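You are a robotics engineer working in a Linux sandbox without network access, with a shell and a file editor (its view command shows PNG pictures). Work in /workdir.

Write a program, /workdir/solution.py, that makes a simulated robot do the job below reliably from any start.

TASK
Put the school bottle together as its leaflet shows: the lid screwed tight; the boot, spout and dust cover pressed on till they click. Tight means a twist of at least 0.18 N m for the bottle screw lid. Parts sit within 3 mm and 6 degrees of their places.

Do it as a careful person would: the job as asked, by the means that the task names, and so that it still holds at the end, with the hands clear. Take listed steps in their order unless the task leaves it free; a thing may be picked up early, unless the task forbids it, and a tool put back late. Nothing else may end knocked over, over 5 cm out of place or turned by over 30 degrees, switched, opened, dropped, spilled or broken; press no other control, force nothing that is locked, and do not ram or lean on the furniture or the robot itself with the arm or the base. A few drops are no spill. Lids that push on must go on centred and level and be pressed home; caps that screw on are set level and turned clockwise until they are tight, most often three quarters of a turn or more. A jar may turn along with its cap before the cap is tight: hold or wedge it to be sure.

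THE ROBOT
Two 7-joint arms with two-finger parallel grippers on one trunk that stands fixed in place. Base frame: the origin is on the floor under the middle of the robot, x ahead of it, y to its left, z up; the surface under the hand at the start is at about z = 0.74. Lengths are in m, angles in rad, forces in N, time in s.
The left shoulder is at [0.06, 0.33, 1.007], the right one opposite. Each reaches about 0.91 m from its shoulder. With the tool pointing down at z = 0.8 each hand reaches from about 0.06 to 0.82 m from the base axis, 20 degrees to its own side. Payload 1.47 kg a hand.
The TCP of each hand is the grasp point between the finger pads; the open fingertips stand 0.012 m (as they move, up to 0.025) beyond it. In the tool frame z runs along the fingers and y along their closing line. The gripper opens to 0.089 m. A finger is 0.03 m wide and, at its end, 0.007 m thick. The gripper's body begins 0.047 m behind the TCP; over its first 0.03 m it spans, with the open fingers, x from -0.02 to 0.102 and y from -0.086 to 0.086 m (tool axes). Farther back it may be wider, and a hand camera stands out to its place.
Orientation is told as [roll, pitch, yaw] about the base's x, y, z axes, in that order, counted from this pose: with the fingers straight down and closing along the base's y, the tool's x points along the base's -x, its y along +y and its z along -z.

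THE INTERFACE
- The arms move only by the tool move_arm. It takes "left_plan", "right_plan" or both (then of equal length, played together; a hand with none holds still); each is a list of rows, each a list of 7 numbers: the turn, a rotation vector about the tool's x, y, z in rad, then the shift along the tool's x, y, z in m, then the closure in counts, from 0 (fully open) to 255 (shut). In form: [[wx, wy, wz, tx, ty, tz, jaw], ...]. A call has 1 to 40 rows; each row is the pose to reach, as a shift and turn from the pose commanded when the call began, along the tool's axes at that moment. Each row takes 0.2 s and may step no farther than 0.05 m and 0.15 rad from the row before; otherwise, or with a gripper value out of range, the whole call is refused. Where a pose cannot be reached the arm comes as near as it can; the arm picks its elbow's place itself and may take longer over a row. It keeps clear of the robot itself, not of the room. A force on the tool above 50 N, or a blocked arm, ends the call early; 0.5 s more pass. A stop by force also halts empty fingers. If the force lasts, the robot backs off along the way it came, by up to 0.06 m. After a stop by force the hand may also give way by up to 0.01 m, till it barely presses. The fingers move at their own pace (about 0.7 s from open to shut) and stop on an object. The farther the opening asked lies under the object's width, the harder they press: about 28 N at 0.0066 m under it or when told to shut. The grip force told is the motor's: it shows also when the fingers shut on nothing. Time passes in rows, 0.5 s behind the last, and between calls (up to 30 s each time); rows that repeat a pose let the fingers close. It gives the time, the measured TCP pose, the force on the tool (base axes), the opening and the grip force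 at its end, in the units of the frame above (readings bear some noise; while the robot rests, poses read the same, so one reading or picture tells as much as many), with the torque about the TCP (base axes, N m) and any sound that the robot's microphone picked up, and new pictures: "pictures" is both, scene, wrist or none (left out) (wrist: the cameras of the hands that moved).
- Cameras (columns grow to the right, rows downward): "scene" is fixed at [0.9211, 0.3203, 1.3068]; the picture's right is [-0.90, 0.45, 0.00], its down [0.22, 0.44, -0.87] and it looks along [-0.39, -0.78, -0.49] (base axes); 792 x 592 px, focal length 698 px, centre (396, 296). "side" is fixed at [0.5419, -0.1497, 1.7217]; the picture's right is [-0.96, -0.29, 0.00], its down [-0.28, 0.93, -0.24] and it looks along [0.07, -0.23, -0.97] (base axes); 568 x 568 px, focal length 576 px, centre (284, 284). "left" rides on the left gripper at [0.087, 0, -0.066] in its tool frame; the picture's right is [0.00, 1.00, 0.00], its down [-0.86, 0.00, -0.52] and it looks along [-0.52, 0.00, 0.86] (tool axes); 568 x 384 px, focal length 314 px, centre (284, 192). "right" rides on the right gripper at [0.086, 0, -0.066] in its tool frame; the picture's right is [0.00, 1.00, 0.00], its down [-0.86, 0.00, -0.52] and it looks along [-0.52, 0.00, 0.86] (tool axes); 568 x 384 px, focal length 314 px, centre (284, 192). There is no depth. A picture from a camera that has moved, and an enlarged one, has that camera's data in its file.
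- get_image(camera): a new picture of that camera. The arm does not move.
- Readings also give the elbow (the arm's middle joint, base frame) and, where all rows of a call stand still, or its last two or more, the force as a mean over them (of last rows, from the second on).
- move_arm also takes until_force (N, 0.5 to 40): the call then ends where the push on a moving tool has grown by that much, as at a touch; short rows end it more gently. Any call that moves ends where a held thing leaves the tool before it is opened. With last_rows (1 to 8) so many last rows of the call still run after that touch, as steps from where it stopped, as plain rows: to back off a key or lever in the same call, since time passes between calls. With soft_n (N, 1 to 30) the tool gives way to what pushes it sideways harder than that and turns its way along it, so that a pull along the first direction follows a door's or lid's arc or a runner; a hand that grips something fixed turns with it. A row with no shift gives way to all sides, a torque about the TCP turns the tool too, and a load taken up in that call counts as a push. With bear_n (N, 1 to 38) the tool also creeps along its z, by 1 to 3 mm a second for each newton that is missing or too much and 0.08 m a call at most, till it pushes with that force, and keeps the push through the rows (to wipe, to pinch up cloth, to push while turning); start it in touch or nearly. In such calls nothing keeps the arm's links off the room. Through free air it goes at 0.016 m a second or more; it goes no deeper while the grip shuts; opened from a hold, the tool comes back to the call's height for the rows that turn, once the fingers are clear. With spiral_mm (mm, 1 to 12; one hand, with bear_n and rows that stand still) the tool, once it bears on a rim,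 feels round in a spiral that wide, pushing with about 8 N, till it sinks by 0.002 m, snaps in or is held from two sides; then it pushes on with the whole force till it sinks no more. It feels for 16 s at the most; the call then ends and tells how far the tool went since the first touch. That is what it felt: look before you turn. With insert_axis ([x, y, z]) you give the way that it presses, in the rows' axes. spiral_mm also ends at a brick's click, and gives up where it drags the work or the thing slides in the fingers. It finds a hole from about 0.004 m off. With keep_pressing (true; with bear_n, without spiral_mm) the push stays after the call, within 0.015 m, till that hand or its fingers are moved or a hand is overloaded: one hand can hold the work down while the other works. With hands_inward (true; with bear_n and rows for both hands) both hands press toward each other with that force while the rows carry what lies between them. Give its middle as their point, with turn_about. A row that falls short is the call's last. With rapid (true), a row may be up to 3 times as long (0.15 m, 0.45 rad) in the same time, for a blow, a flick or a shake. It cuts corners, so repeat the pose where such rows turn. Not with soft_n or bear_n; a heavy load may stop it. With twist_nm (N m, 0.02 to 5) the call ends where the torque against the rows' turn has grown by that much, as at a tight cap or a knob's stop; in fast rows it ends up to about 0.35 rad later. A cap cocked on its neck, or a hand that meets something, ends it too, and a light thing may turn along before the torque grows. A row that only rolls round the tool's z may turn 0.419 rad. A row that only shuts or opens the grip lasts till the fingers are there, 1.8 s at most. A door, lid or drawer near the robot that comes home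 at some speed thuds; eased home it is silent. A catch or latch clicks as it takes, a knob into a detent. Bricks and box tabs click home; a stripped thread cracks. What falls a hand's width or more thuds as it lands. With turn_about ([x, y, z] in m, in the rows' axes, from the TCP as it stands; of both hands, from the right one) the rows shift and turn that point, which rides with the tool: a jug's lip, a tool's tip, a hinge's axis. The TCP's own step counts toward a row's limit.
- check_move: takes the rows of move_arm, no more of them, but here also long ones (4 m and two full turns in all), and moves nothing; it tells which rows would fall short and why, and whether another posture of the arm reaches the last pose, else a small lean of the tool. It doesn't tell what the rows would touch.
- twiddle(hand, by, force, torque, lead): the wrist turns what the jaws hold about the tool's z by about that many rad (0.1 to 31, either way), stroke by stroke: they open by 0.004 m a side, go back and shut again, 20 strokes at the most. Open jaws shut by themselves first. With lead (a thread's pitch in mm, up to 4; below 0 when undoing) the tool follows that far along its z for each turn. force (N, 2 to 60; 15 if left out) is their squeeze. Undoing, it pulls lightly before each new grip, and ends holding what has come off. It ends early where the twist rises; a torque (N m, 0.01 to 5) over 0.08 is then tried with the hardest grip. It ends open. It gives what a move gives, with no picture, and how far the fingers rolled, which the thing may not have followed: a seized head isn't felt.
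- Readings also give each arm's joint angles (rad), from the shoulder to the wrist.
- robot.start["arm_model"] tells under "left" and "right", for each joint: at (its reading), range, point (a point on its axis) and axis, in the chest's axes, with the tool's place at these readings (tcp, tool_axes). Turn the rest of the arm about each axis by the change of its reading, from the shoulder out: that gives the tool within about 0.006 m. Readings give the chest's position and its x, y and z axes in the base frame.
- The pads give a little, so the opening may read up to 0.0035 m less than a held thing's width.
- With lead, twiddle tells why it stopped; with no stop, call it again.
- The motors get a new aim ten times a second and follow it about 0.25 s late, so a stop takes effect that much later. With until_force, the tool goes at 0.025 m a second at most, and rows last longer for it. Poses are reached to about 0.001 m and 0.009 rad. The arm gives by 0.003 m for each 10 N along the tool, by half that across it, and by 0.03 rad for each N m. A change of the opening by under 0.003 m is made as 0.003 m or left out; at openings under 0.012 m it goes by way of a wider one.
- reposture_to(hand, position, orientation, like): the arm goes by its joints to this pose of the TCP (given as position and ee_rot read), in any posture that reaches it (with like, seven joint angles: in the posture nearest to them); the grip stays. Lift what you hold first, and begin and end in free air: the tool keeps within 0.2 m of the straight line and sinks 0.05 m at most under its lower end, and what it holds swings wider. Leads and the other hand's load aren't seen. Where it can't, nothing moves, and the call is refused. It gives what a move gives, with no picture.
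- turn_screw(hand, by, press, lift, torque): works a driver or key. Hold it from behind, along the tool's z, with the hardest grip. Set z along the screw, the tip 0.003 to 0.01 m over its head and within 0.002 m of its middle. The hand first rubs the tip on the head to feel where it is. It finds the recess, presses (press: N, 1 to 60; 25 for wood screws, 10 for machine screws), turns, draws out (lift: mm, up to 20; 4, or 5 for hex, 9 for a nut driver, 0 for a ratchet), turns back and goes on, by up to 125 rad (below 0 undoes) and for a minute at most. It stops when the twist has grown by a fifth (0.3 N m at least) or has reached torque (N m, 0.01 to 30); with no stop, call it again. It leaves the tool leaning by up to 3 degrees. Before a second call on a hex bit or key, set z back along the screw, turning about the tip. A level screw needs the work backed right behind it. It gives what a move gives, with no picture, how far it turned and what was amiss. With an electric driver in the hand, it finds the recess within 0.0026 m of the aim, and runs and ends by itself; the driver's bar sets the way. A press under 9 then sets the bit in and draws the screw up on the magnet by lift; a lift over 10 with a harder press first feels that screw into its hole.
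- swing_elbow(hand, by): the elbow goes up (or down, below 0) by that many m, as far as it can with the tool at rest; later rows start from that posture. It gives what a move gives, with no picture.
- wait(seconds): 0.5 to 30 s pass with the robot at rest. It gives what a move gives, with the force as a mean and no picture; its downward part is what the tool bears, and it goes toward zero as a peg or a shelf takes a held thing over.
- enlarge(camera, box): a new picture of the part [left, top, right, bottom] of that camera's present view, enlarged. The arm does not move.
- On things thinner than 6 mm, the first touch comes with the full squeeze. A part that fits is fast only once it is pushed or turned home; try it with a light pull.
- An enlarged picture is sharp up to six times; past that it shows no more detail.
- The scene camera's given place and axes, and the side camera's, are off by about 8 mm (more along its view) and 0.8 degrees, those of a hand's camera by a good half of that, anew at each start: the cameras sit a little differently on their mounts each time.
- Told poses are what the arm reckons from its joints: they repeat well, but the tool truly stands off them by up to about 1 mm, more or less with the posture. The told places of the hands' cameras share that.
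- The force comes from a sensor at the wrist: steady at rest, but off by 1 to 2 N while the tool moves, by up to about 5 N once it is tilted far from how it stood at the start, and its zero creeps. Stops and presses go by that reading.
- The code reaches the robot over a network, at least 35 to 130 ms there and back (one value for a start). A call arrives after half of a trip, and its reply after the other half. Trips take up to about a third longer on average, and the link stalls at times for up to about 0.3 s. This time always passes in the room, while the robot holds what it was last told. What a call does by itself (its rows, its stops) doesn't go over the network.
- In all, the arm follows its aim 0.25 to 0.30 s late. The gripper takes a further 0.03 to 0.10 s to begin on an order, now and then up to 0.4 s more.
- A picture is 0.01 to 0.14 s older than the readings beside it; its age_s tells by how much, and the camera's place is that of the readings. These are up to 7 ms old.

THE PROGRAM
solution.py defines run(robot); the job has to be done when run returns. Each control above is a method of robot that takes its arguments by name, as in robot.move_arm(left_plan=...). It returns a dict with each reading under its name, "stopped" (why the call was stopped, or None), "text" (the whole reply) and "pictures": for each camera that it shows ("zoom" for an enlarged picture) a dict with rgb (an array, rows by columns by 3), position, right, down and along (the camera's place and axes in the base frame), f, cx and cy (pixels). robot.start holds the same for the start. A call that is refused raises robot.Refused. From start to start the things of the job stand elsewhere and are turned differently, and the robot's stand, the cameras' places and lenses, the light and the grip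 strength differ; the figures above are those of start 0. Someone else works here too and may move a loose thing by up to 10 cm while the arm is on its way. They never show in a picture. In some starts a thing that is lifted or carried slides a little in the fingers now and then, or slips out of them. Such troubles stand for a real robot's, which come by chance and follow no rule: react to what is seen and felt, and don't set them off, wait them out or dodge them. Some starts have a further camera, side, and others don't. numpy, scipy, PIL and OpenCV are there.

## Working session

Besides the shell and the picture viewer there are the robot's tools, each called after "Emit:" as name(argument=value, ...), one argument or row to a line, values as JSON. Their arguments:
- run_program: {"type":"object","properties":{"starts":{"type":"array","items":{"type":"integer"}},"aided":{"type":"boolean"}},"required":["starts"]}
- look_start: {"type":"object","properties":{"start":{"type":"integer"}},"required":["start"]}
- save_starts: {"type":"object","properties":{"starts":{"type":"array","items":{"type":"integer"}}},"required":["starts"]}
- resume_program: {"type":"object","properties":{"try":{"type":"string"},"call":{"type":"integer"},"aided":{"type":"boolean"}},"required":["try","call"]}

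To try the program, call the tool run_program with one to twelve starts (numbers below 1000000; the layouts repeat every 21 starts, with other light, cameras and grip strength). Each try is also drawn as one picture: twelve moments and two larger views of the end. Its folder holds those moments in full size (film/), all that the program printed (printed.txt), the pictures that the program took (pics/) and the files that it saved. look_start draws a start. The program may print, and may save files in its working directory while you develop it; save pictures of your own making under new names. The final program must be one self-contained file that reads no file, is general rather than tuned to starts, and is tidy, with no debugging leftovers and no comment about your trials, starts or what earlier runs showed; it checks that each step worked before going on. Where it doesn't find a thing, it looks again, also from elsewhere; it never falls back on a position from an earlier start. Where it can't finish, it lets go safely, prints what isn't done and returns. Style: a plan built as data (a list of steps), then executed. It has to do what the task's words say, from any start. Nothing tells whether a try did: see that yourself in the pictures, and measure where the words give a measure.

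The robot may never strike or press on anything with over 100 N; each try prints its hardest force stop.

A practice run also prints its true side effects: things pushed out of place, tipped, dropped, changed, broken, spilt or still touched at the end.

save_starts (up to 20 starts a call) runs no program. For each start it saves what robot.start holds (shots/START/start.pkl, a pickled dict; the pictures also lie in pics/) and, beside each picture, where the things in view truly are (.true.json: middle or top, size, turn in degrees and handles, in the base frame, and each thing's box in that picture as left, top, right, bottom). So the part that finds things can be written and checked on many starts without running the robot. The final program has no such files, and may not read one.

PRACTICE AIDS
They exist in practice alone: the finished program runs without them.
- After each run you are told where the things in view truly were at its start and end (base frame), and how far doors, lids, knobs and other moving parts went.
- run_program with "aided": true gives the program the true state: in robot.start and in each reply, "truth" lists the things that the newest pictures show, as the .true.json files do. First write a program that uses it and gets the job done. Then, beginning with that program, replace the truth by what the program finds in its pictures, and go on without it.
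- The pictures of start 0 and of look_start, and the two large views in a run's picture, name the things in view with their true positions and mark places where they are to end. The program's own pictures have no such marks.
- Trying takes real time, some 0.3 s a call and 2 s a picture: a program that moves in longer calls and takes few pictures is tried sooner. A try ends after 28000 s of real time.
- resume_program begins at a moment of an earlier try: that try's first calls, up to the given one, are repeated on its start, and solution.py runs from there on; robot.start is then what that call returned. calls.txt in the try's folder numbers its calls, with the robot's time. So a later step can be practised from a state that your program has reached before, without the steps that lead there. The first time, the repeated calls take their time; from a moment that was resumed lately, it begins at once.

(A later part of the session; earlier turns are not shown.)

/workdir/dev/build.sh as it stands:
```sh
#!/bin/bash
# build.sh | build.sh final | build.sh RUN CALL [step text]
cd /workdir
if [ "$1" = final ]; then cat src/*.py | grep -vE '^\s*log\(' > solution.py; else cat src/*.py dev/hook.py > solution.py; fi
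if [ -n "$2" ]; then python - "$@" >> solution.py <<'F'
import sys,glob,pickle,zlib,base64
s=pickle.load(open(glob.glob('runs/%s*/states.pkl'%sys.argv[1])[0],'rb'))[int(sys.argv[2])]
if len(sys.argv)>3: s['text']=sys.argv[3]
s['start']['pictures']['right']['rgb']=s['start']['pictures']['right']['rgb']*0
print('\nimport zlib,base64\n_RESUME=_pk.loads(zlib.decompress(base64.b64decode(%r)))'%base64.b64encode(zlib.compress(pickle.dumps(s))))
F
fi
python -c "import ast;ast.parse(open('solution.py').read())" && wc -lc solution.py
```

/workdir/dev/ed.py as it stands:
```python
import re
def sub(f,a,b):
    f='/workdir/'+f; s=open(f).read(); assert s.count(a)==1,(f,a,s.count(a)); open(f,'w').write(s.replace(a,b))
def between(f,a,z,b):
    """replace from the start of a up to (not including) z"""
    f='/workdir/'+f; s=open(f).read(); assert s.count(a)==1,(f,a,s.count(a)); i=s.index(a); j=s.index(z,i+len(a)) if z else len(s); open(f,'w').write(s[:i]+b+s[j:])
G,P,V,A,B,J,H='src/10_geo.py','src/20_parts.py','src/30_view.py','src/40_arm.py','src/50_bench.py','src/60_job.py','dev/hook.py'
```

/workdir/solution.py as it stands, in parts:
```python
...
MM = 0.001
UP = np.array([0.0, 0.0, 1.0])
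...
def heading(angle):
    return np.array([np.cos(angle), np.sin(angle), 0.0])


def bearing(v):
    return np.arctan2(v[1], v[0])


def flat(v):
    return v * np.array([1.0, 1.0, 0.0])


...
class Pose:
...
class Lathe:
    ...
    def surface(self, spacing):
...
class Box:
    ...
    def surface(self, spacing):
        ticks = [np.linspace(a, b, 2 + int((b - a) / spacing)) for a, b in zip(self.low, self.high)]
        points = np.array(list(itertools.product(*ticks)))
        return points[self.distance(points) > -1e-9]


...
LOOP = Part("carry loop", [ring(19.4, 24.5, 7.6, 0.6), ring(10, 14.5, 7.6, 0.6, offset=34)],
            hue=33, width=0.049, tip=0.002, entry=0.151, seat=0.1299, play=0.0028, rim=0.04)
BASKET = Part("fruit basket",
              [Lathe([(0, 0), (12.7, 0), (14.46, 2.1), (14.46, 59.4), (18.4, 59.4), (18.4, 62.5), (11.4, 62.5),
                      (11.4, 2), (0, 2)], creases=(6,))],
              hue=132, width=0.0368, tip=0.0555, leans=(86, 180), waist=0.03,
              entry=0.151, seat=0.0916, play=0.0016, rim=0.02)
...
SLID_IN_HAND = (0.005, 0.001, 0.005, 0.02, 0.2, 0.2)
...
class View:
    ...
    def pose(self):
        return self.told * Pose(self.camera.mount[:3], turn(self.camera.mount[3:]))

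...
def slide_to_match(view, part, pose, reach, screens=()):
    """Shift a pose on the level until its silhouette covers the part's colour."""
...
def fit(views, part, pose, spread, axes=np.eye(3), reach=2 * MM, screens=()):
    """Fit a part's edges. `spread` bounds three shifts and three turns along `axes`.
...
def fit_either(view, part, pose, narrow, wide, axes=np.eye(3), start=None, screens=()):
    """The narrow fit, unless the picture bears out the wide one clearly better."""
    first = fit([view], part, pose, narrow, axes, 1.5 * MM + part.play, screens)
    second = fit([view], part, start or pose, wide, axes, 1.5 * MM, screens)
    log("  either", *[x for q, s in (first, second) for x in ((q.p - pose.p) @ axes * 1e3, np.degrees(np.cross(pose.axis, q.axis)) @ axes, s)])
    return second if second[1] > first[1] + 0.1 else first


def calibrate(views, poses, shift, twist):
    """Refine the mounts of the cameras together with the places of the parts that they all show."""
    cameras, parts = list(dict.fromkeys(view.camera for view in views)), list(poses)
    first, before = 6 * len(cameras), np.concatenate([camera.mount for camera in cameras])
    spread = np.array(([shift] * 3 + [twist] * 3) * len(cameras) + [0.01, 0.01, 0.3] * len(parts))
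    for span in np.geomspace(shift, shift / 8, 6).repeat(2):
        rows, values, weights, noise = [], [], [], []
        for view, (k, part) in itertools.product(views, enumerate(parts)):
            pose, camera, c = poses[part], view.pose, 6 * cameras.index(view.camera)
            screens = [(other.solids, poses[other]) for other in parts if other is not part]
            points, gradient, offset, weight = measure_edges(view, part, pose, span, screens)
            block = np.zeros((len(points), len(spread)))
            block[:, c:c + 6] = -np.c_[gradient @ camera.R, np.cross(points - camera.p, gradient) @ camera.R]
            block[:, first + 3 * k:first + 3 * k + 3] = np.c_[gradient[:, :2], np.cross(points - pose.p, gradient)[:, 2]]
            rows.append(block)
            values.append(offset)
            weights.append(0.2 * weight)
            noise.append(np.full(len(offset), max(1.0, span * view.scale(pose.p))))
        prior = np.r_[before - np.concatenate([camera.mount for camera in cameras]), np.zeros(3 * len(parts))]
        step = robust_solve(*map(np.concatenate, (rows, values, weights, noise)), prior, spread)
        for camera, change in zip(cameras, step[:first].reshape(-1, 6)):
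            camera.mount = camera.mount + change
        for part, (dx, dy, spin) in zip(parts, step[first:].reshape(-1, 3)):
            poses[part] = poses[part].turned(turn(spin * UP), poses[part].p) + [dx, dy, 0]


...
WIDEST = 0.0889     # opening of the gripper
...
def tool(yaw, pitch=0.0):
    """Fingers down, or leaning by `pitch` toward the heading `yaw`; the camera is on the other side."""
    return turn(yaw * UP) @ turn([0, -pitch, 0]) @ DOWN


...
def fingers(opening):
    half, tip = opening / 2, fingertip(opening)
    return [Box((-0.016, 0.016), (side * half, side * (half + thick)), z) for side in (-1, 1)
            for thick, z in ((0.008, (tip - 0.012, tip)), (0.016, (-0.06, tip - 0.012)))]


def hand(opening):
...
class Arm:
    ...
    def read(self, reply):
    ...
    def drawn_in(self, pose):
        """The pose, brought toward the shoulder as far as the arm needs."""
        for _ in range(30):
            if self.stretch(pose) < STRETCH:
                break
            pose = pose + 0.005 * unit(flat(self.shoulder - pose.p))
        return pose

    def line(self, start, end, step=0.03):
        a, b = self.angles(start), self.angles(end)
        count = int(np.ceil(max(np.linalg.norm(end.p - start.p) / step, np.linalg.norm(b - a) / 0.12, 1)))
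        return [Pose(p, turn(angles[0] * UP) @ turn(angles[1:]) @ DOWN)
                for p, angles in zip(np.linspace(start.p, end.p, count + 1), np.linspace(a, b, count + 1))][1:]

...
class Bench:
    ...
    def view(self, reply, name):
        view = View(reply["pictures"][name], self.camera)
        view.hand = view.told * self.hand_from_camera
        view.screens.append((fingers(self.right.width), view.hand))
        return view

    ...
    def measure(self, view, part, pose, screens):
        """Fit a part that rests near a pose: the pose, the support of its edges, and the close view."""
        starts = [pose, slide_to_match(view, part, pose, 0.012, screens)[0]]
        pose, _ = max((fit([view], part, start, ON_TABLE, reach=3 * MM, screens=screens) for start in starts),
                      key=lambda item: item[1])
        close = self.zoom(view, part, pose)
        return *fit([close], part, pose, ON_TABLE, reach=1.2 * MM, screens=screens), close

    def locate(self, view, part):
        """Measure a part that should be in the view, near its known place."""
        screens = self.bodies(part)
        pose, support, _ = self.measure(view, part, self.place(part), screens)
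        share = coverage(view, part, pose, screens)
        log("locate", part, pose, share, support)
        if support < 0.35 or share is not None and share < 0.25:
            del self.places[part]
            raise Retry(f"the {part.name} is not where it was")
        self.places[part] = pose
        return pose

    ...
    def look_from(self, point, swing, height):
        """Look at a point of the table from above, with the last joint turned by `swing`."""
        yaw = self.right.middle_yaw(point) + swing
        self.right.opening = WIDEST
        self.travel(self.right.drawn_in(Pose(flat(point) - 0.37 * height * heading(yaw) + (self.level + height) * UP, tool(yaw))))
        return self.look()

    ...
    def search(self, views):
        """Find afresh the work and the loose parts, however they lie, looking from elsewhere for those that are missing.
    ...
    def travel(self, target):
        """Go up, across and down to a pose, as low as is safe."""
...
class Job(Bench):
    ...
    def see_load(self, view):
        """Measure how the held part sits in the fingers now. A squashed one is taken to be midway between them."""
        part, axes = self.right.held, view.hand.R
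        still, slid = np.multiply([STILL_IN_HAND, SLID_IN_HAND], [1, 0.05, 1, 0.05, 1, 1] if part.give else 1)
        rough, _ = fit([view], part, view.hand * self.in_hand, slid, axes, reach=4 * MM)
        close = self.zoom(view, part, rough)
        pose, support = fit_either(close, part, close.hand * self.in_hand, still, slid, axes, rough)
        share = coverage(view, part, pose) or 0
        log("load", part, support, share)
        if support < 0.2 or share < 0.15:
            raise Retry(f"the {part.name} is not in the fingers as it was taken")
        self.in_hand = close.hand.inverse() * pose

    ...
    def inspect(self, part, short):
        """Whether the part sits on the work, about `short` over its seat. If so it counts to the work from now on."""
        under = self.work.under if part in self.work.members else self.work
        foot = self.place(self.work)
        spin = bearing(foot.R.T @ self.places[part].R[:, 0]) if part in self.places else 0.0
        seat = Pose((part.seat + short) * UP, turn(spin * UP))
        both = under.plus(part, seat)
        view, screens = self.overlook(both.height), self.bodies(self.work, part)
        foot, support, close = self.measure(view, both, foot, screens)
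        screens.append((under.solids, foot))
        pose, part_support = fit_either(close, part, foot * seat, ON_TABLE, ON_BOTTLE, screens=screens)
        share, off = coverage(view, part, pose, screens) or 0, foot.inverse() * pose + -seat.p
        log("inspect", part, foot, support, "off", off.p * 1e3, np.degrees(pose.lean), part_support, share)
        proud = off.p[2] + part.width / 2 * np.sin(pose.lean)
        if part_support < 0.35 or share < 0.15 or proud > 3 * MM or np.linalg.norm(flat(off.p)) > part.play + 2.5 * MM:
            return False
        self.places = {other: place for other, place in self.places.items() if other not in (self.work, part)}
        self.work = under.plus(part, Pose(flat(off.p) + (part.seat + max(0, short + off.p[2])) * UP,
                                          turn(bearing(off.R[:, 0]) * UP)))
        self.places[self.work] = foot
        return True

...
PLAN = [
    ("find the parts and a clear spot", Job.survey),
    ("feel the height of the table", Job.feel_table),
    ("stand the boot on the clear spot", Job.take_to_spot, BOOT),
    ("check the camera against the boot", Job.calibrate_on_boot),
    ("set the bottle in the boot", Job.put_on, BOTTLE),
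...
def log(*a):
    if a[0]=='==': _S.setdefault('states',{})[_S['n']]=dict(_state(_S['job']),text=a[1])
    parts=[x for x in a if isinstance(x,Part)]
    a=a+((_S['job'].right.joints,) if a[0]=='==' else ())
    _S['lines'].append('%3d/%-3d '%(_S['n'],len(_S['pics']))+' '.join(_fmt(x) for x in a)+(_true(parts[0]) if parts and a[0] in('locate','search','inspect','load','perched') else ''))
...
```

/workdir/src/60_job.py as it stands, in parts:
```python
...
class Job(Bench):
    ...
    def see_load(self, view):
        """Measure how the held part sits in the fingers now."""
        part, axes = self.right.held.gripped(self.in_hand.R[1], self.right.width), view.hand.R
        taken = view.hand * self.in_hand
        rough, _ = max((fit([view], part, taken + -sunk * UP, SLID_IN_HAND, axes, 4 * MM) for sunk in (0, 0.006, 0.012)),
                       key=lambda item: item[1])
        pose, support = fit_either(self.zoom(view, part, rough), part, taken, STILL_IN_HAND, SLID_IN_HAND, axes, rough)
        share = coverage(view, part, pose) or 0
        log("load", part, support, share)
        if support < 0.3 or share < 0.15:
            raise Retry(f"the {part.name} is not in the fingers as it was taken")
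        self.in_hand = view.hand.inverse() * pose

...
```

View /workdir/dev/m0.png

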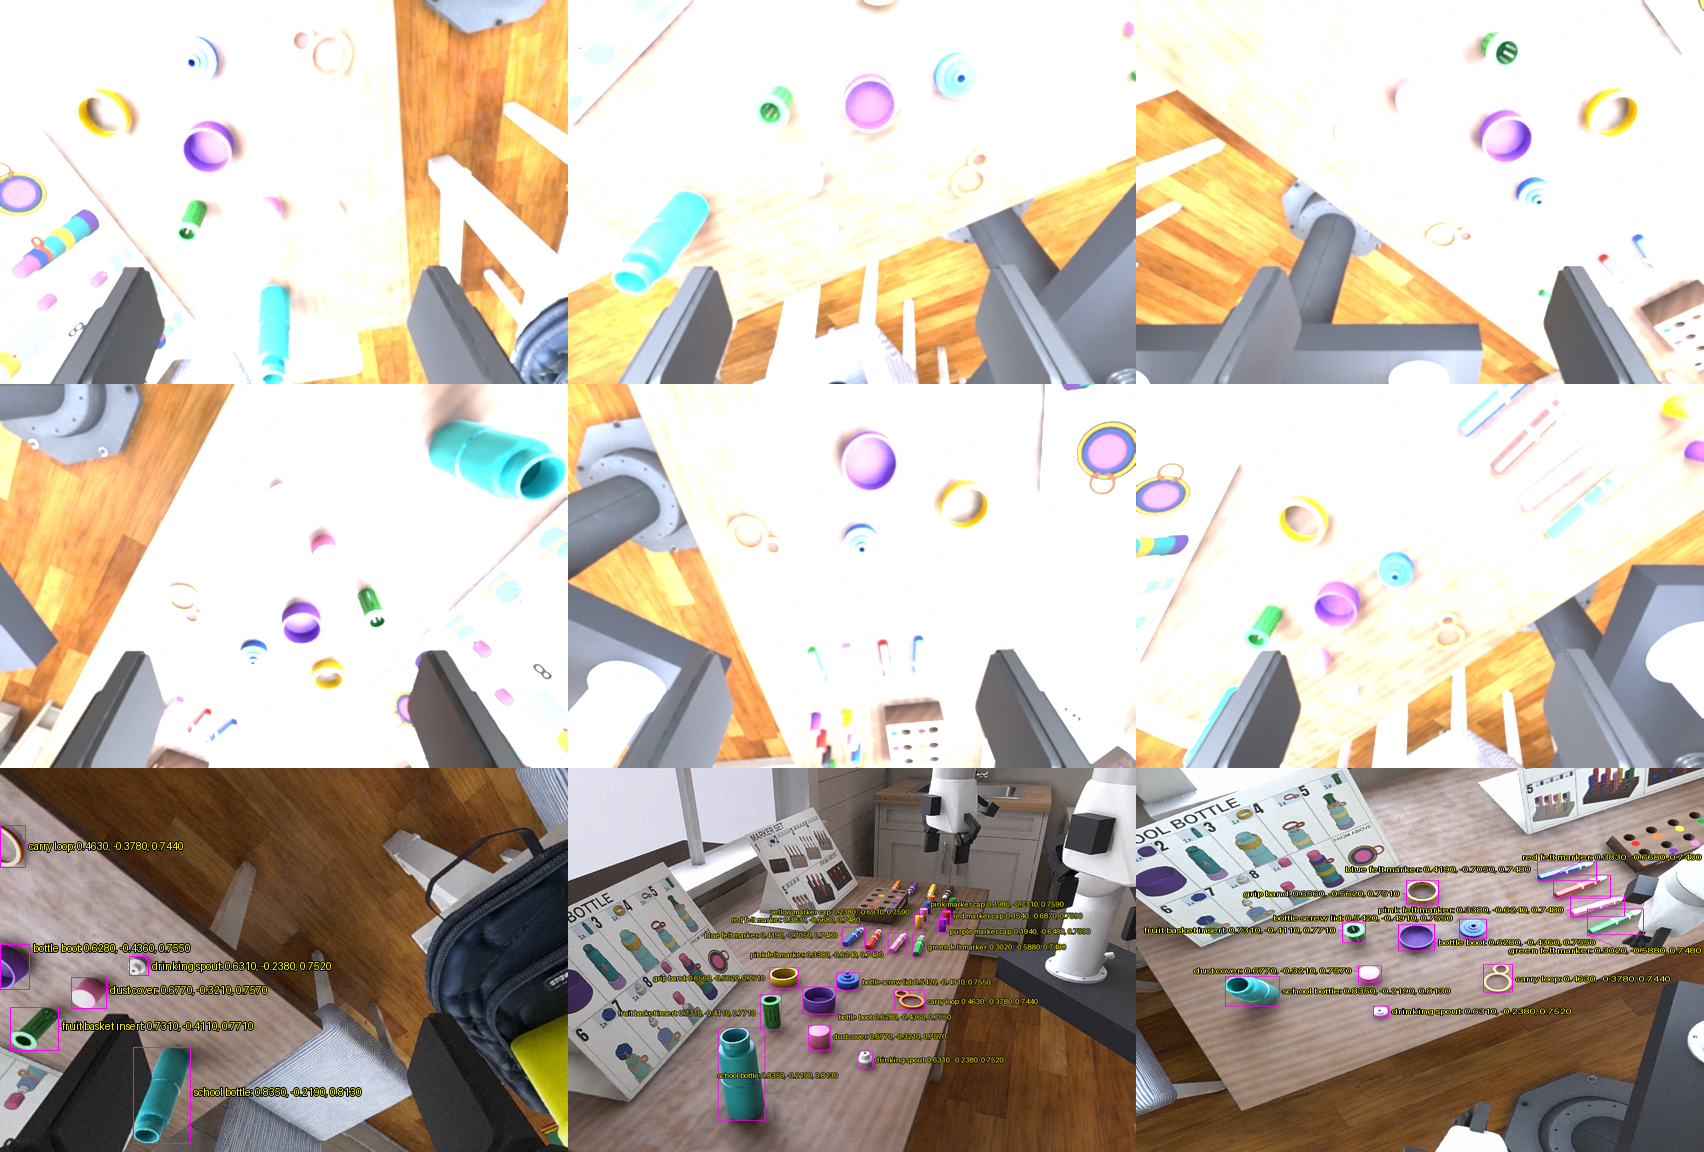

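```bash
cd /workdir; cat > src/00_head.py <<'F'
"""Puts the school bottle together as its leaflet shows.

The right hand does the work, guided by its own camera: each part has a model, which is found by its colour and
then fitted to the edges in a close picture. The left hand holds the bottle while the lid is screwed on.
PLAN, at the end, lists the steps. A step that finds something amiss raises Retry; the hands are then emptied,
the table is looked over anew and the step is begun again.
"""
F
dev/build.sh final; awk 'length>120{print FILENAME": "FNR": "length}' solution.py; python -m pyflakes solution.py 2>&1 | head; python - <<'F'
import ast,re,collections
s=open('/workdir/solution.py').read(); t=ast.parse(s)
names=collections.Counter(re.findall(r'[A-Za-z_]\w*',s))
print([n for n,c in names.items() if c==1 and re.search(r'(def |class |self\.|^)%s\b'%n,s,re.M)])
for f in ast.walk(t):
    if isinstance(f,ast.FunctionDef):
        st={n.id for n in ast.walk(f) if isinstance(n,ast.Name) and isinstance(n.ctx,ast.Store)}|{a.arg for a in f.args.args}
        ld={n.id for n in ast.walk(f) if isinstance(n,ast.Name) and isinstance(n.ctx,ast.Load)}
        u=st-ld-{'_','self'}
        if u: print(f.name,u)
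F
grep -n "log(" solution.py
```

```text
 1617 79932 solution.py
solution.py: 532: 125
solution.py: 633: 121
solution.py: 891: 130
solution.py: 918: 121
solution.py: 995: 125
solution.py: 1030: 130
solution.py: 1099: 127
solution.py: 1150: 124
solution.py: 1224: 121
solution.py: 1325: 121
python3.13: No module named pyflakes
['__mul__', '__add__', '__post_init__', 'run']
inspect {'support'}
329:        colours = np.concatenate([chroma(np.log(view.smooth[::4, ::4] + 8)).ravel() for view in views])
378:        colour = chroma(np.log(self.smooth + 8)) - self.camera.cast
393:        logs = np.log(self.smooth + 8)
```

```bash
cd /workdir; awk 'length>120' solution.py
```

```text
            pose = Pose(np.median([slide_to_match(view, part, pose, 0.015, screens)[0].p for view in views], axis=0), pose.R)
            block[:, first + 3 * k:first + 3 * k + 3] = np.c_[gradient[:, :2], np.cross(points - pose.p, gradient)[:, 2]]
        self.travel(self.right.drawn_in(Pose(flat(point) - 0.37 * height * heading(yaw) + (self.level + height) * UP, tool(yaw))))
        """Find afresh the work and the loose parts, however they lie, looking from elsewhere for those that are missing.
            legs = [arm.line(arm.pose, over[0]), [arm.drawn_in(pose) for pose in arm.line(*over)], arm.line(over[1], target)]
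        margin = self.room[tuple(np.clip((spot - self.grid[0, 0])[:2] / self.cell, 0, np.array(self.room.shape) - 1).astype(int))]
            yaws = bearing(pose.R @ part.members[LOOP].R[:, 0]) + np.add.outer([0, np.pi], [-0.3, -0.15, 0, 0.15, 0.3]).ravel()
        tips, body = (np.vstack([box.surface(1) for box in boxes]) for boxes in (fingers(part.girth), hand(part.girth)[4:]))
        rough, _ = max((fit([view], part, taken + -sunk * UP, SLID_IN_HAND, axes, 4 * MM) for sunk in (0, 0.006, 0.012)),
        enough = 0.007 if part is BASKET else part.short + 0.002   # beside its flange the fingertips meet the neck first
```

```bash
cd /workdir/dev; cat > e1.py <<'F'
from ed import *
sub(V,'''            pose = Pose(np.median([slide_to_match(view, part, pose, 0.015, screens)[0].p for view in views], axis=0), pose.R)
''','''            pose.p = np.median([slide_to_match(view, part, pose, 0.015, screens)[0].p for view in views], axis=0)
''')
sub(V,'''            pose, camera, c = poses[part], view.pose, 6 * cameras.index(view.camera)
''','''            pose, camera, c, p = poses[part], view.pose, 6 * cameras.index(view.camera), first + 3 * k
''')
sub(V,"block[:, first + 3 * k:first + 3 * k + 3] =","block[:, p:p + 3] =")
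sub(B,'''        self.right.opening = WIDEST
        self.travel(self.right.drawn_in(Pose(flat(point) - 0.37 * height * heading(yaw) + (self.level + height) * UP, tool(yaw))))
''','''        above = Pose(flat(point) - 0.37 * height * heading(yaw) + (self.level + height) * UP, tool(yaw))
        self.right.opening = WIDEST
        self.travel(self.right.drawn_in(above))
''')
sub(B,'''"""Find afresh the work and the loose parts, however they lie, looking from elsewhere for those that are missing.''','''"""Find afresh the work and the loose parts, however they lie, looking from elsewhere for any that is missing.''')
sub(B,'''            legs = [arm.line(arm.pose, over[0]), [arm.drawn_in(pose) for pose in arm.line(*over)], arm.line(over[1], target)]
''','''            legs = [arm.line(arm.pose, over[0]), list(map(arm.drawn_in, arm.line(*over))), arm.line(over[1], target)]
''')
sub(J,'''        margin = self.room[tuple(np.clip((spot - self.grid[0, 0])[:2] / self.cell, 0, np.array(self.room.shape) - 1).astype(int))]
''','''        cell = np.clip((spot - self.grid[0, 0])[:2] / self.cell, 0, np.array(self.room.shape) - 1)
        margin = self.room[tuple(cell.astype(int))]
''')
sub(J,'''            yaws = bearing(pose.R @ part.members[LOOP].R[:, 0]) + np.add.outer([0, np.pi], [-0.3, -0.15, 0, 0.15, 0.3]).ravel()
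''','''            along_loop = bearing(pose.R @ part.members[LOOP].R[:, 0])
            yaws = along_loop + np.add.outer([0, np.pi], np.linspace(-0.3, 0.3, 5)).ravel()
''')
sub(J,'''        tips, body = (np.vstack([box.surface(1) for box in boxes]) for boxes in (fingers(part.girth), hand(part.girth)[4:]))
''','''        corners = [box.surface(1) for box in hand(part.girth)]
        tips, body = np.vstack(corners[:4]), np.vstack(corners[4:])
''')
sub(J,'''        taken = view.hand * self.in_hand
        rough, _ = max((fit([view], part, taken + -sunk * UP, SLID_IN_HAND, axes, 4 * MM) for sunk in (0, 0.006, 0.012)),
                       key=lambda item: item[1])
''','''        taken = view.hand * self.in_hand
        fits = [fit([view], part, taken + -sunk * UP, SLID_IN_HAND, axes, 4 * MM) for sunk in (0, 0.006, 0.012)]
        rough, _ = max(fits, key=lambda item: item[1])
''')
sub(J,'''        enough = 0.007 if part is BASKET else part.short + 0.002   # beside its flange the fingertips meet the neck first
''','''        # Beside the basket's flange the fingertips meet the neck, so it slides the last bit by itself.
        enough = 0.007 if part is BASKET else part.short + 0.002
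''')
sub(J,"foot, support, close = self.measure(view, both, foot, screens)","foot, _, close = self.measure(view, both, foot, screens)")
sub(J,'''pose, part_support = fit_either(close''','''pose, support = fit_either(close''')
sub(J,'''log("inspect", part, foot, support, "off", off.p * 1e3, np.degrees(pose.lean), part_support, share)''','''log("inspect", part, foot, _, "off", off.p * 1e3, np.degrees(pose.lean), support, share)''')
sub(J,"if part_support < 0.35 or","if support < 0.35 or")
sub(B,'''        log("locate", part, pose, share, support)
        if support < 0.35 if share is None else share < 0.25 or support + share / 4 < 0.45:
''','''        log("locate", part, pose, share, support)
        share = 0.4 if share is None else share
        if share < 0.25 or support + share / 4 < 0.45:
''')
F
python e1.py; cd ..; dev/build.sh final; awk 'length>120' solution.py; dev/build.sh
```

```text
 1623 80024 solution.py
 1718 86639 solution.py
```

Emit:
run_program(
  starts=[1009,1010,1011,1012,1013,1014,1015,1016,1017,1018,1019,1020],
)

```text
start 1009: the program ran to its end; ended at 1430 s after 816 calls; force stops 0; side effects: none; picture: runs/043_start1009/film.png
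truly, at the start (base frame, m): bottle boot middle [0.612, -0.397, 0.755], turned -155.0 degrees; grip band middle [0.633, -0.585, 0.751], turned -23.0 degrees; carry loop middle [0.499, -0.345, 0.744], turned -120.0 degrees; fruit basket insert middle [0.724, -0.258, 0.771], turned -24.0 degrees; school bottle middle [0.755, -0.161, 0.813], turned -118.0 degrees; bottle screw lid middle [0.501, -0.486, 0.755], turned -133.0 degrees; drinking spout middle [0.556, -0.273, 0.752], turned -118.0 degrees; dust cover middle [0.684, -0.346, 0.757], turned -113.0 degrees; green felt marker middle [0.302, -0.588, 0.748], turned -41.0 degrees; pink felt marker middle [0.338, -0.624, 0.748], turned -48.0 degrees; red felt marker middle [0.383, -0.668, 0.748], turned -43.0 degrees; blue felt marker middle [0.419, -0.705, 0.748], turned -49.0 degrees
truly, at the end (base frame, m): bottle boot middle [0.402, -0.42, 0.755], turned -164.0 degrees; grip band middle [0.402, -0.421, 0.825], turned -14.0 degrees; carry loop middle [0.391, -0.424, 0.873], turned -159.0 degrees; fruit basket insert middle [0.402, -0.421, 0.862], turned 62.0 degrees; school bottle middle [0.402, -0.42, 0.818], turned 75.0 degrees; bottle screw lid middle [0.402, -0.42, 0.895], turned -116.0 degrees; drinking spout middle [0.402, -0.42, 0.914], turned -128.0 degrees; dust cover middle [0.402, -0.42, 0.914], turned -129.0 degrees; marker box middle [0.643, 0.388, 0.923], turned -51.0 degrees; pencil pouch middle [0.683, 0.435, 0.937], turned -51.0 degrees; green felt marker middle [0.302, -0.588, 0.748], turned -41.0 degrees; packed supply bin middle [0.673, 0.43, 0.906], turned -51.0 degrees; pink felt marker middle [0.338, -0.624, 0.748], turned -48.0 degrees; red felt marker middle [0.383, -0.668, 0.748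], turned -43.0 degrees; backpack middle [0.632, 0.379, 0.796], turned 135.0 degrees
set the bottle in the boot: the bottle has slipped out of the fingers
set the bottle in the boot: the bottle has slipped out of the fingers
hang the fruit basket in the mouth: the fruit basket has slipped out of the fingers
done

start 1010: the program ran to its end; ended at 1172 s after 699 calls; force stops 0; side effects: none; picture: runs/043_start1010/film.png
truly, at the start (base frame, m): bottle boot middle [0.613, -0.411, 0.755], turned -118.0 degrees; grip band middle [0.542, -0.485, 0.751], turned -13.0 degrees; carry loop middle [0.429, -0.412, 0.744], turned -95.0 degrees; fruit basket insert middle [0.735, -0.311, 0.771], turned -58.0 degrees; school bottle middle [0.694, -0.155, 0.813], turned -113.0 degrees; bottle screw lid middle [0.672, -0.486, 0.755], turned -118.0 degrees; drinking spout middle [0.652, -0.296, 0.752], turned -119.0 degrees; dust cover middle [0.558, -0.291, 0.757], turned -133.0 degrees; green felt marker middle [0.302, -0.588, 0.748], turned -41.0 degrees; pink felt marker middle [0.338, -0.624, 0.748], turned -48.0 degrees; red felt marker middle [0.383, -0.668, 0.748], turned -43.0 degrees; blue felt marker middle [0.419, -0.705, 0.748], turned -49.0 degrees; yellow marker cap middle [0.238, -0.691, 0.759], turned -45.0 degrees; purple marker cap middle [0.194, -0.648, 0.759], turned -45.0 degrees; pink marker cap middle [0.198, -0.731, 0.759], turned -45.0 degrees; red marker cap middle [0.154, -0.687, 0.759], turned -45.0 degrees
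truly, at the end (base frame, m): bottle boot middle [0.613, -0.181, 0.755], turned -53.0 degrees; grip band middle [0.613, -0.181, 0.825], turned 20.0 degrees; carry loop middle [0.605, -0.188, 0.873], turned -134.0 degrees; fruit basket insert middle [0.614, -0.18, 0.862], turned -41.0 degrees; school bottle middle [0.614, -0.18, 0.817], turned -113.0 degrees; bottle screw lid middle [0.614, -0.18, 0.895], turned -2.0 degrees; drinking spout middle [0.614, -0.18, 0.913], turned -118.0 degrees; dust cover middle [0.614, -0.18, 0.914], turned -123.0 degrees; green felt marker middle [0.302, -0.588, 0.748], turned -41.0 degrees; packed supply bin middle [0.673, 0.43, 0.906], turned -51.0 degrees; pink felt marker middle [0.338, -0.624, 0.748], turned -48.0 degrees; red felt marker middle [0.383, -0.668, 0.748], turned -43.0 degrees; backpack middle [0.632, 0.379, 0.796], turned 135.0 degrees
press the dust cover home: the dust cover did not click home
press the dust cover home: the dust cover did not click home
press the dust cover home: the dust cover did not click home
press the dust cover home: the dust cover did not click home
press the dust cover home: the dust cover did not click home
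not done: press the dust cover home; take the hands clear

start 1011: the program ran to its end; ended at 780 s after 507 calls; force stops 0; side effects: none; picture: runs/043_start1011/film.png
truly, at the start (base frame, m): bottle boot middle [0.702, -0.393, 0.755], turned -102.0 degrees; grip band middle [0.569, -0.544, 0.751], turned -15.0 degrees; carry loop middle [0.463, -0.421, 0.744], turned -127.0 degrees; fruit basket insert middle [0.773, -0.277, 0.771], turned -55.0 degrees; school bottle middle [0.864, -0.217, 0.813], turned -163.0 degrees; bottle screw lid middle [0.613, -0.429, 0.755], turned -138.0 degrees; drinking spout middle [0.697, -0.246, 0.752], turned -122.0 degrees; dust cover middle [0.508, -0.314, 0.757], turned -152.0 degrees; green felt marker middle [0.302, -0.588, 0.748], turned -41.0 degrees; pink felt marker middle [0.338, -0.624, 0.748], turned -48.0 degrees; red felt marker middle [0.383, -0.668, 0.748], turned -43.0 degrees; blue felt marker middle [0.419, -0.705, 0.748], turned -49.0 degrees
truly, at the end (base frame, m): bottle boot middle [0.604, -0.224, 0.755], turned -86.0 degrees; grip band middle [0.604, -0.225, 0.825], turned 18.0 degrees; carry loop middle [0.596, -0.233, 0.873], turned -129.0 degrees; fruit basket insert middle [0.605, -0.225, 0.863], turned -54.0 degrees; school bottle middle [0.604, -0.224, 0.818], turned -157.0 degrees; bottle screw lid middle [0.604, -0.224, 0.895], turned 7.0 degrees; drinking spout middle [0.604, -0.224, 0.914], turned -111.0 degrees; dust cover middle [0.604, -0.224, 0.914], turned -143.0 degrees; pencil pouch middle [0.683, 0.435, 0.937], turned -51.0 degrees; green felt marker middle [0.302, -0.588, 0.748], turned -41.0 degrees; packed supply bin middle [0.673, 0.43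, 0.906], turned -51.0 degrees; pink felt marker middle [0.338, -0.624, 0.748], turned -48.0 degrees; red felt marker middle [0.383, -0.668, 0.748], turned -43.0 degrees; backpack middle [0.632, 0.379, 0.796], turned 135.0 degrees
done

start 1012: the program ran to its end; ended at 752 s after 471 calls; force stops 0; side effects: none; picture: runs/043_start1012/film.png
truly, at the start (base frame, m): bottle boot middle [0.638, -0.386, 0.755], turned -122.0 degrees; grip band middle [0.558, -0.552, 0.751], turned -66.0 degrees; carry loop middle [0.452, -0.471, 0.744], turned -145.0 degrees; fruit basket insert middle [0.698, -0.271, 0.771], turned -61.0 degrees; school bottle middle [0.747, -0.151, 0.813], turned -116.0 degrees; bottle screw lid middle [0.552, -0.433, 0.755], turned -120.0 degrees; drinking spout middle [0.514, -0.257, 0.752], turned -111.0 degrees; dust cover middle [0.583, -0.27, 0.757], turned -129.0 degrees; green felt marker middle [0.302, -0.588, 0.748], turned -41.0 degrees; pink felt marker middle [0.338, -0.624, 0.748], turned -48.0 degrees; red felt marker middle [0.383, -0.668, 0.748], turned -43.0 degrees; blue felt marker middle [0.419, -0.705, 0.748], turned -49.0 degrees; yellow marker cap middle [0.238, -0.691, 0.759], turned -45.0 degrees; purple marker cap middle [0.194, -0.648, 0.759], turned -45.0 degrees; pink marker cap middle [0.198, -0.731, 0.759], turned -45.0 degrees; red marker cap middle [0.154, -0.687, 0.759], turned -45.0 degrees
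truly, at the end (base frame, m): bottle boot middle [0.643, -0.181, 0.755], turned -89.0 degrees; grip band middle [0.644, -0.181, 0.825], turned -25.0 degrees; carry loop middle [0.633, -0.188, 0.873], turned -146.0 degrees; fruit basket insert middle [0.643, -0.181, 0.862], turned -52.0 degrees; school bottle middle [0.643, -0.181, 0.818], turned -110.0 degrees; bottle screw lid middle [0.643, -0.181, 0.895], turned 111.0 degrees; drinking spout middle [0.643, -0.181, 0.914], turned -107.0 degrees; dust cover middle [0.643, -0.181, 0.914], turned -121.0 degrees; green felt marker middle [0.302, -0.588, 0.748], turned -41.0 degrees; pink felt marker middle [0.338, -0.624, 0.748], turned -48.0 degrees; red felt marker middle [0.383, -0.668, 0.748], turned -43.0 degrees; backpack middle [0.632, 0.379, 0.796], turned 135.0 degrees
done

start 1013: the program ran to its end; ended at 727 s after 461 calls; force stops 0; side effects: none; picture: runs/043_start1013/film.png
truly, at the start (base frame, m): bottle boot middle [0.619, -0.41, 0.755], turned -120.0 degrees; grip band middle [0.687, -0.479, 0.751], turned -34.0 degrees; carry loop middle [0.441, -0.411, 0.744], turned -95.0 degrees; fruit basket insert middle [0.711, -0.332, 0.771], turned -63.0 degrees; school bottle middle [0.696, -0.173, 0.813], turned -152.0 degrees; bottle screw lid middle [0.515, -0.493, 0.755], turned -108.0 degrees; drinking spout middle [0.791, -0.259, 0.752], turned -121.0 degrees; dust cover middle [0.538, -0.3, 0.757], turned -123.0 degrees; green felt marker middle [0.302, -0.588, 0.748], turned -41.0 degrees; pink felt marker middle [0.338, -0.624, 0.748], turned -48.0 degrees; red felt marker middle [0.382, -0.669, 0.748], turned -43.0 degrees; blue felt marker middle [0.419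, -0.705, 0.748], turned -49.0 degrees; yellow marker cap middle [0.238, -0.692, 0.759], turned -45.0 degrees; purple marker cap middle [0.194, -0.648, 0.759], turned -45.0 degrees; pink marker cap middle [0.198, -0.731, 0.759], turned -45.0 degrees; red marker cap middle [0.154, -0.687, 0.759], turned -45.0 degrees
truly, at the end (base frame, m): bottle boot middle [0.611, -0.21, 0.755], turned -130.0 degrees; grip band middle [0.61, -0.209, 0.825], turned -8.0 degrees; carry loop middle [0.602, -0.217, 0.873], turned -139.0 degrees; fruit basket insert middle [0.611, -0.209, 0.862], turned -59.0 degrees; school bottle middle [0.611, -0.21, 0.817], turned -155.0 degrees; bottle screw lid middle [0.611, -0.21, 0.895], turned 13.0 degrees; drinking spout middle [0.611, -0.21, 0.913], turned -115.0 degrees; dust cover middle [0.611, -0.21, 0.914], turned -114.0 degrees; green felt marker middle [0.302, -0.588, 0.748], turned -41.0 degrees; packed supply bin middle [0.673, 0.43, 0.906], turned -51.0 degrees; pink felt marker middle [0.338, -0.624, 0.748], turned -48.0 degrees; red felt marker middle [0.382, -0.669, 0.748], turned -43.0 degrees; backpack middle [0.632, 0.379, 0.796], turned 135.0 degrees
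done

start 1014: the program ran to its end; ended at 933 s after 543 calls; force stops 0; side effects: none; picture: runs/043_start1014/film.png
truly, at the start (base frame, m): bottle boot middle [0.667, -0.358, 0.755], turned -107.0 degrees; grip band middle [0.63, -0.483, 0.751], turned -71.0 degrees; carry loop middle [0.492, -0.337, 0.744], turned -100.0 degrees; fruit basket insert middle [0.769, -0.287, 0.771], turned -43.0 degrees; school bottle middle [0.725, -0.18, 0.813], turned -165.0 degrees; bottle screw lid middle [0.543, -0.447, 0.755], turned -127.0 degrees; drinking spout middle [0.567, -0.256, 0.752], turned -126.0 degrees; dust cover middle [0.604, -0.309, 0.757], turned -136.0 degrees; green felt marker middle [0.302, -0.588, 0.748], turned -41.0 degrees; pink felt marker middle [0.338, -0.624, 0.748], turned -48.0 degrees; red felt marker middle [0.383, -0.668, 0.748], turned -43.0 degrees; blue felt marker middle [0.419, -0.705, 0.748], turned -49.0 degrees; yellow marker cap middle [0.238, -0.691, 0.759], turned -45.0 degrees; purple marker cap middle [0.194, -0.648, 0.759], turned -45.0 degrees
truly, at the end (base frame, m): bottle boot middle [0.392, -0.42, 0.755], turned -119.0 degrees; grip band middle [0.392, -0.419, 0.825], turned -66.0 degrees; carry loop middle [0.381, -0.425, 0.873], turned -154.0 degrees; fruit basket insert middle [0.393, -0.419, 0.862], turned -67.0 degrees; school bottle middle [0.392, -0.42, 0.817], turned 168.0 degrees; bottle screw lid middle [0.392, -0.42, 0.895], turned -55.0 degrees; drinking spout middle [0.392, -0.42, 0.914], turned -146.0 degrees; dust cover middle [0.392, -0.42, 0.914], turned -152.0 degrees; pencil pouch middle [0.683, 0.435, 0.937], turned -51.0 degrees; green felt marker middle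 [0.302, -0.588, 0.748], turned -41.0 degrees; packed supply bin middle [0.673, 0.43, 0.906], turned -51.0 degrees; pink felt marker middle [0.338, -0.624, 0.748], turned -48.0 degrees; red felt marker middle [0.383, -0.668, 0.748], turned -43.0 degrees; backpack middle [0.632, 0.379, 0.796], turned 135.0 degrees
set the spout on the lid: the spout is not where it was
set the spout on the lid: the assembled bottle has slipped out of the fingers
done

start 1015: the program ran to its end; ended at 730 s after 474 calls; force stops 0; side effects: none; picture: runs/043_start1015/film.png
truly, at the start (base frame, m): bottle boot middle [0.665, -0.422, 0.755], turned -137.0 degrees; grip band middle [0.682, -0.561, 0.751], turned -8.0 degrees; carry loop middle [0.46, -0.488, 0.744], turned -95.0 degrees; fruit basket insert middle [0.74, -0.462, 0.771], turned -46.0 degrees; school bottle middle [0.841, -0.266, 0.813], turned -165.0 degrees; bottle screw lid middle [0.563, -0.435, 0.755], turned -148.0 degrees; drinking spout middle [0.548, -0.265, 0.752], turned -99.0 degrees; dust cover middle [0.61, -0.3, 0.757], turned -116.0 degrees; green felt marker middle [0.302, -0.588, 0.748], turned -41.0 degrees; pink felt marker middle [0.338, -0.624, 0.748], turned -48.0 degrees; red felt marker middle [0.382, -0.669, 0.748], turned -43.0 degrees; blue felt marker middle [0.419, -0.705, 0.748], turned -49.0 degrees; yellow marker cap middle [0.238, -0.692, 0.759], turned -45.0 degrees; purple marker cap middle [0.194, -0.648, 0.759], turned -45.0 degrees; pink marker cap middle [0.198, -0.731, 0.759], turned -45.0 degrees; red marker cap middle [0.154, -0.687, 0.759], turned -45.0 degrees
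truly, at the end (base frame, m): bottle boot middle [0.639, -0.178, 0.755], turned -115.0 degrees; grip band middle [0.639, -0.179, 0.825], turned 25.0 degrees; carry loop middle [0.632, -0.188, 0.873], turned -126.0 degrees; fruit basket insert middle [0.64, -0.178, 0.862], turned -22.0 degrees; school bottle middle [0.639, -0.178, 0.818], turned -155.0 degrees; bottle screw lid middle [0.639, -0.178, 0.895], turned -44.0 degrees; drinking spout middle [0.639, -0.178, 0.914], turned -79.0 degrees; dust cover middle [0.639, -0.178, 0.914], turned -106.0 degrees; green felt marker middle [0.302, -0.588, 0.748], turned -41.0 degrees; packed supply bin middle [0.673, 0.43, 0.906], turned -51.0 degrees; pink felt marker middle [0.338, -0.624, 0.748], turned -48.0 degrees; red felt marker middle [0.382, -0.669, 0.748], turned -43.0 degrees; backpack middle [0.632, 0.379, 0.796], turned 135.0 degrees
done

start 1016: the program ran to its end; ended at 1499 s after 875 calls; force stops 0; side effects: none; picture: runs/043_start1016/film.png
truly, at the start (base frame, m): bottle boot middle [0.626, -0.382, 0.755], turned -126.0 degrees; grip band middle [0.625, -0.564, 0.751], turned -64.0 degrees; carry loop middle [0.43, -0.38, 0.744], turned -137.0 degrees; fruit basket insert middle [0.777, -0.405, 0.771], turned -72.0 degrees; school bottle middle [0.764, -0.208, 0.813], turned -154.0 degrees; bottle screw lid middle [0.667, -0.461, 0.755], turned -125.0 degrees; drinking spout middle [0.781, -0.289, 0.752], turned -113.0 degrees; dust cover middle [0.71, -0.325, 0.757], turned -122.0 degrees; green felt marker middle [0.302, -0.588, 0.748], turned -41.0 degrees; pink felt marker middle [0.338, -0.624, 0.748], turned -48.0 degrees; red felt marker middle [0.382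, -0.669, 0.748], turned -43.0 degrees; blue felt marker middle [0.419, -0.705, 0.748], turned -49.0 degrees; yellow marker cap middle [0.238, -0.692, 0.759], turned -45.0 degrees; purple marker cap middle [0.194, -0.648, 0.759], turned -45.0 degrees; pink marker cap middle [0.198, -0.731, 0.759], turned -45.0 degrees; red marker cap middle [0.154, -0.687, 0.759], turned -45.0 degrees
truly, at the end (base frame, m): bottle boot middle [0.577, -0.31, 0.755], turned -116.0 degrees; grip band middle [0.577, -0.311, 0.825], turned -42.0 degrees; carry loop middle [0.57, -0.32, 0.873], turned -128.0 degrees; fruit basket insert middle [0.578, -0.31, 0.862], turned 17.0 degrees; school bottle middle [0.577, -0.31, 0.817], turned -158.0 degrees; bottle screw lid middle [0.577, -0.31, 0.895], turned -93.0 degrees; drinking spout middle [0.577, -0.31, 0.913], turned -110.0 degrees; dust cover middle [0.577, -0.31, 0.914], turned -123.0 degrees; green felt marker middle [0.302, -0.588, 0.748], turned -41.0 degrees; packed supply bin middle [0.673, 0.43, 0.906], turned -51.0 degrees; pink felt marker middle [0.338, -0.624, 0.748], turned -48.0 degrees; red felt marker middle [0.382, -0.669, 0.748], turned -43.0 degrees; backpack middle [0.632, 0.379, 0.796], turned 135.0 degrees
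hang the fruit basket in the mouth: the fruit basket has slipped out of the fingers
hang the fruit basket in the mouth: the fruit basket has slipped out of the fingers
hang the fruit basket in the mouth: the fruit basket has slipped out of the fingers
press the dust cover home: the dust cover did not click home
press the dust cover home: the dust cover did not click home
press the dust cover home: the assembled bottle has not been found
press the dust cover home: the assembled bottle has not been found
press the dust cover home: the dust cover did not click home
not done: press the dust cover home; take the hands clear

start 1017: the program ran to its end; ended at 720 s after 455 calls; force stops 0; side effects: none; picture: runs/043_start1017/film.png
truly, at the start (base frame, m): bottle boot middle [0.662, -0.44, 0.755], turned -125.0 degrees; grip band middle [0.606, -0.56, 0.751], turned -53.0 degrees; carry loop middle [0.541, -0.381, 0.744], turned -136.0 degrees; fruit basket insert middle [0.778, -0.398, 0.771], turned -71.0 degrees; school bottle middle [0.81, -0.205, 0.813], turned -152.0 degrees; bottle screw lid middle [0.513, -0.481, 0.755], turned -125.0 degrees; drinking spout middle [0.59, -0.258, 0.752], turned -106.0 degrees; dust cover middle [0.631, -0.303, 0.757], turned -148.0 degrees; green felt marker middle [0.302, -0.588, 0.748], turned -41.0 degrees; pink felt marker middle [0.338, -0.624, 0.748], turned -48.0 degrees; red felt marker middle [0.383, -0.668, 0.748], turned -43.0 degrees; blue felt marker middle [0.419, -0.705, 0.748], turned -49.0 degrees; yellow marker cap middle [0.238, -0.691, 0.759], turned -45.0 degrees; purple marker cap middle [0.194, -0.648, 0.759], turned -45.0 degrees; pink marker cap middle [0.198, -0.731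, 0.759], turned -45.0 degrees
truly, at the end (base frame, m): bottle boot middle [0.413, -0.409, 0.755], turned -129.0 degrees; grip band middle [0.414, -0.408, 0.825], turned -43.0 degrees; carry loop middle [0.403, -0.414, 0.873], turned -156.0 degrees; fruit basket insert middle [0.412, -0.408, 0.862], turned -87.0 degrees; school bottle middle [0.413, -0.409, 0.818], turned -170.0 degrees; bottle screw lid middle [0.413, -0.409, 0.895], turned -94.0 degrees; drinking spout middle [0.413, -0.409, 0.914], turned -126.0 degrees; dust cover middle [0.413, -0.409, 0.914], turned -163.0 degrees; green felt marker middle [0.302, -0.588, 0.748], turned -41.0 degrees; packed supply bin middle [0.673, 0.43, 0.906], turned -51.0 degrees; pink felt marker middle [0.338, -0.624, 0.748], turned -48.0 degrees; red felt marker middle [0.383, -0.668, 0.748], turned -43.0 degrees; backpack middle [0.632, 0.379, 0.796], turned 135.0 degrees
done

start 1018: the program ran to its end; ended at 849 s after 553 calls; force stops 0; side effects: none; picture: runs/043_start1018/film.png
truly, at the start (base frame, m): bottle boot middle [0.662, -0.361, 0.755], turned -124.0 degrees; grip band middle [0.633, -0.599, 0.751], turned -69.0 degrees; carry loop middle [0.515, -0.474, 0.744], turned -111.0 degrees; fruit basket insert middle [0.803, -0.316, 0.771], turned -30.0 degrees; school bottle middle [0.68, -0.173, 0.813], turned -109.0 degrees; bottle screw lid middle [0.582, -0.405, 0.755], turned -150.0 degrees; drinking spout middle [0.748, -0.245, 0.752], turned -132.0 degrees; dust cover middle [0.545, -0.309, 0.757], turned -98.0 degrees; green felt marker middle [0.302, -0.588, 0.748], turned -41.0 degrees; pink felt marker middle [0.338, -0.624, 0.748], turned -48.0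 degrees; red felt marker middle [0.383, -0.668, 0.748], turned -43.0 degrees; blue felt marker middle [0.419, -0.705, 0.748], turned -49.0 degrees; purple marker cap middle [0.194, -0.648, 0.759], turned -45.0 degrees; yellow marker cap middle [0.238, -0.691, 0.759], turned -45.0 degrees; red marker cap middle [0.154, -0.687, 0.759], turned -45.0 degrees; pink marker cap middle [0.198, -0.731, 0.759], turned -45.0 degrees
truly, at the end (base frame, m): bottle boot middle [0.416, -0.414, 0.755], turned -134.0 degrees; grip band middle [0.416, -0.414, 0.825], turned -61.0 degrees; carry loop middle [0.405, -0.417, 0.873], turned -159.0 degrees; fruit basket insert middle [0.417, -0.414, 0.862], turned -42.0 degrees; school bottle middle [0.416, -0.414, 0.818], turned -126.0 degrees; bottle screw lid middle [0.416, -0.414, 0.895], turned -43.0 degrees; drinking spout middle [0.416, -0.414, 0.914], turned -147.0 degrees; dust cover middle [0.416, -0.414, 0.914], turned -113.0 degrees; green felt marker middle [0.302, -0.588, 0.748], turned -41.0 degrees; packed supply bin middle [0.673, 0.43, 0.906], turned -51.0 degrees; pink felt marker middle [0.338, -0.624, 0.748], turned -48.0 degrees; red felt marker middle [0.383, -0.668, 0.748], turned -43.0 degrees; backpack middle [0.632, 0.379, 0.796], turned 135.0 degrees
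done

start 1019: the program ran to its end; ended at 729 s after 446 calls; force stops 0; side effects: none; picture: runs/043_start1019/film.png
truly, at the start (base frame, m): bottle boot middle [0.616, -0.389, 0.755], turned -147.0 degrees; grip band middle [0.565, -0.577, 0.751], turned -17.0 degrees; carry loop middle [0.497, -0.418, 0.744], turned -86.0 degrees; fruit basket insert middle [0.766, -0.275, 0.771], turned -32.0 degrees; school bottle middle [0.687, -0.183, 0.813], turned -118.0 degrees; bottle screw lid middle [0.715, -0.471, 0.755], turned -134.0 degrees; drinking spout middle [0.631, -0.301, 0.752], turned -162.0 degrees; dust cover middle [0.704, -0.298, 0.757], turned -127.0 degrees; green felt marker middle [0.302, -0.588, 0.748], turned -41.0 degrees; pink felt marker middle [0.338, -0.624, 0.748], turned -48.0 degrees; red felt marker middle [0.383, -0.668, 0.748], turned -43.0 degrees; blue felt marker middle [0.419, -0.705, 0.748], turned -49.0 degrees; purple marker cap middle [0.194, -0.648, 0.759], turned -45.0 degrees; yellow marker cap middle [0.238, -0.691, 0.759], turned -45.0 degrees
truly, at the end (base frame, m): bottle boot middle [0.375, -0.421, 0.755], turned -160.0 degrees; grip band middle [0.375, -0.421, 0.825], turned -8.0 degrees; carry loop middle [0.365, -0.427, 0.873], turned -151.0 degrees; fruit basket insert middle [0.375, -0.421, 0.862], turned -54.0 degrees; school bottle middle [0.375, -0.421, 0.818], turned -150.0 degrees; bottle screw lid middle [0.375, -0.421, 0.895], turned -126.0 degrees; drinking spout middle [0.375, -0.421, 0.914], turned 172.0 degrees; dust cover middle [0.375, -0.421, 0.914], turned -149.0 degrees; green felt marker middle [0.302, -0.588, 0.748], turned -41.0 degrees; packed supply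 bin middle [0.673, 0.43, 0.906], turned -51.0 degrees; pink felt marker middle [0.338, -0.624, 0.748], turned -48.0 degrees; red felt marker middle [0.383, -0.668, 0.748], turned -43.0 degrees; backpack middle [0.632, 0.379, 0.796], turned 135.0 degrees
done

start 1020: the program ran to its end; ended at 764 s after 483 calls; force stops 0; side effects: none; picture: runs/043_start1020/film.png
truly, at the start (base frame, m): bottle boot middle [0.679, -0.376, 0.755], turned -123.0 degrees; grip band middle [0.538, -0.553, 0.751], turned -37.0 degrees; carry loop middle [0.457, -0.41, 0.744], turned -130.0 degrees; fruit basket insert middle [0.773, -0.446, 0.771], turned -54.0 degrees; school bottle middle [0.819, -0.223, 0.813], turned -110.0 degrees; bottle screw lid middle [0.642, -0.464, 0.755], turned -153.0 degrees; drinking spout middle [0.557, -0.22, 0.752], turned -148.0 degrees; dust cover middle [0.507, -0.347, 0.757], turned -163.0 degrees; green felt marker middle [0.302, -0.588, 0.748], turned -41.0 degrees; pink felt marker middle [0.338, -0.624, 0.748], turned -48.0 degrees; red felt marker middle [0.383, -0.668, 0.748], turned -43.0 degrees; blue felt marker middle [0.419, -0.705, 0.748], turned -49.0 degrees; purple marker cap middle [0.194, -0.648, 0.759], turned -45.0 degrees; yellow marker cap middle [0.238, -0.691, 0.759], turned -45.0 degrees
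truly, at the end (base frame, m): bottle boot middle [0.641, -0.179, 0.755], turned -104.0 degrees; grip band middle [0.641, -0.18, 0.825], turned 2.0 degrees; carry loop middle [0.631, -0.187, 0.873], turned -140.0 degrees; fruit basket insert middle [0.641, -0.18, 0.862], turned -31.0 degrees; school bottle middle [0.641, -0.179, 0.818], turned -107.0 degrees; bottle screw lid middle [0.641, -0.179, 0.895], turned -11.0 degrees; drinking spout middle [0.641, -0.179, 0.914], turned -149.0 degrees; dust cover middle [0.641, -0.179, 0.914], turned -150.0 degrees; green felt marker middle [0.302, -0.588, 0.748], turned -41.0 degrees; packed supply bin middle [0.673, 0.43, 0.906], turned -51.0 degrees; pink felt marker middle [0.338, -0.624, 0.748], turned -48.0 degrees; red felt marker middle [0.383, -0.668, 0.748], turned -43.0 degrees; backpack middle [0.632, 0.379, 0.796], turned 135.0 degrees
done
```

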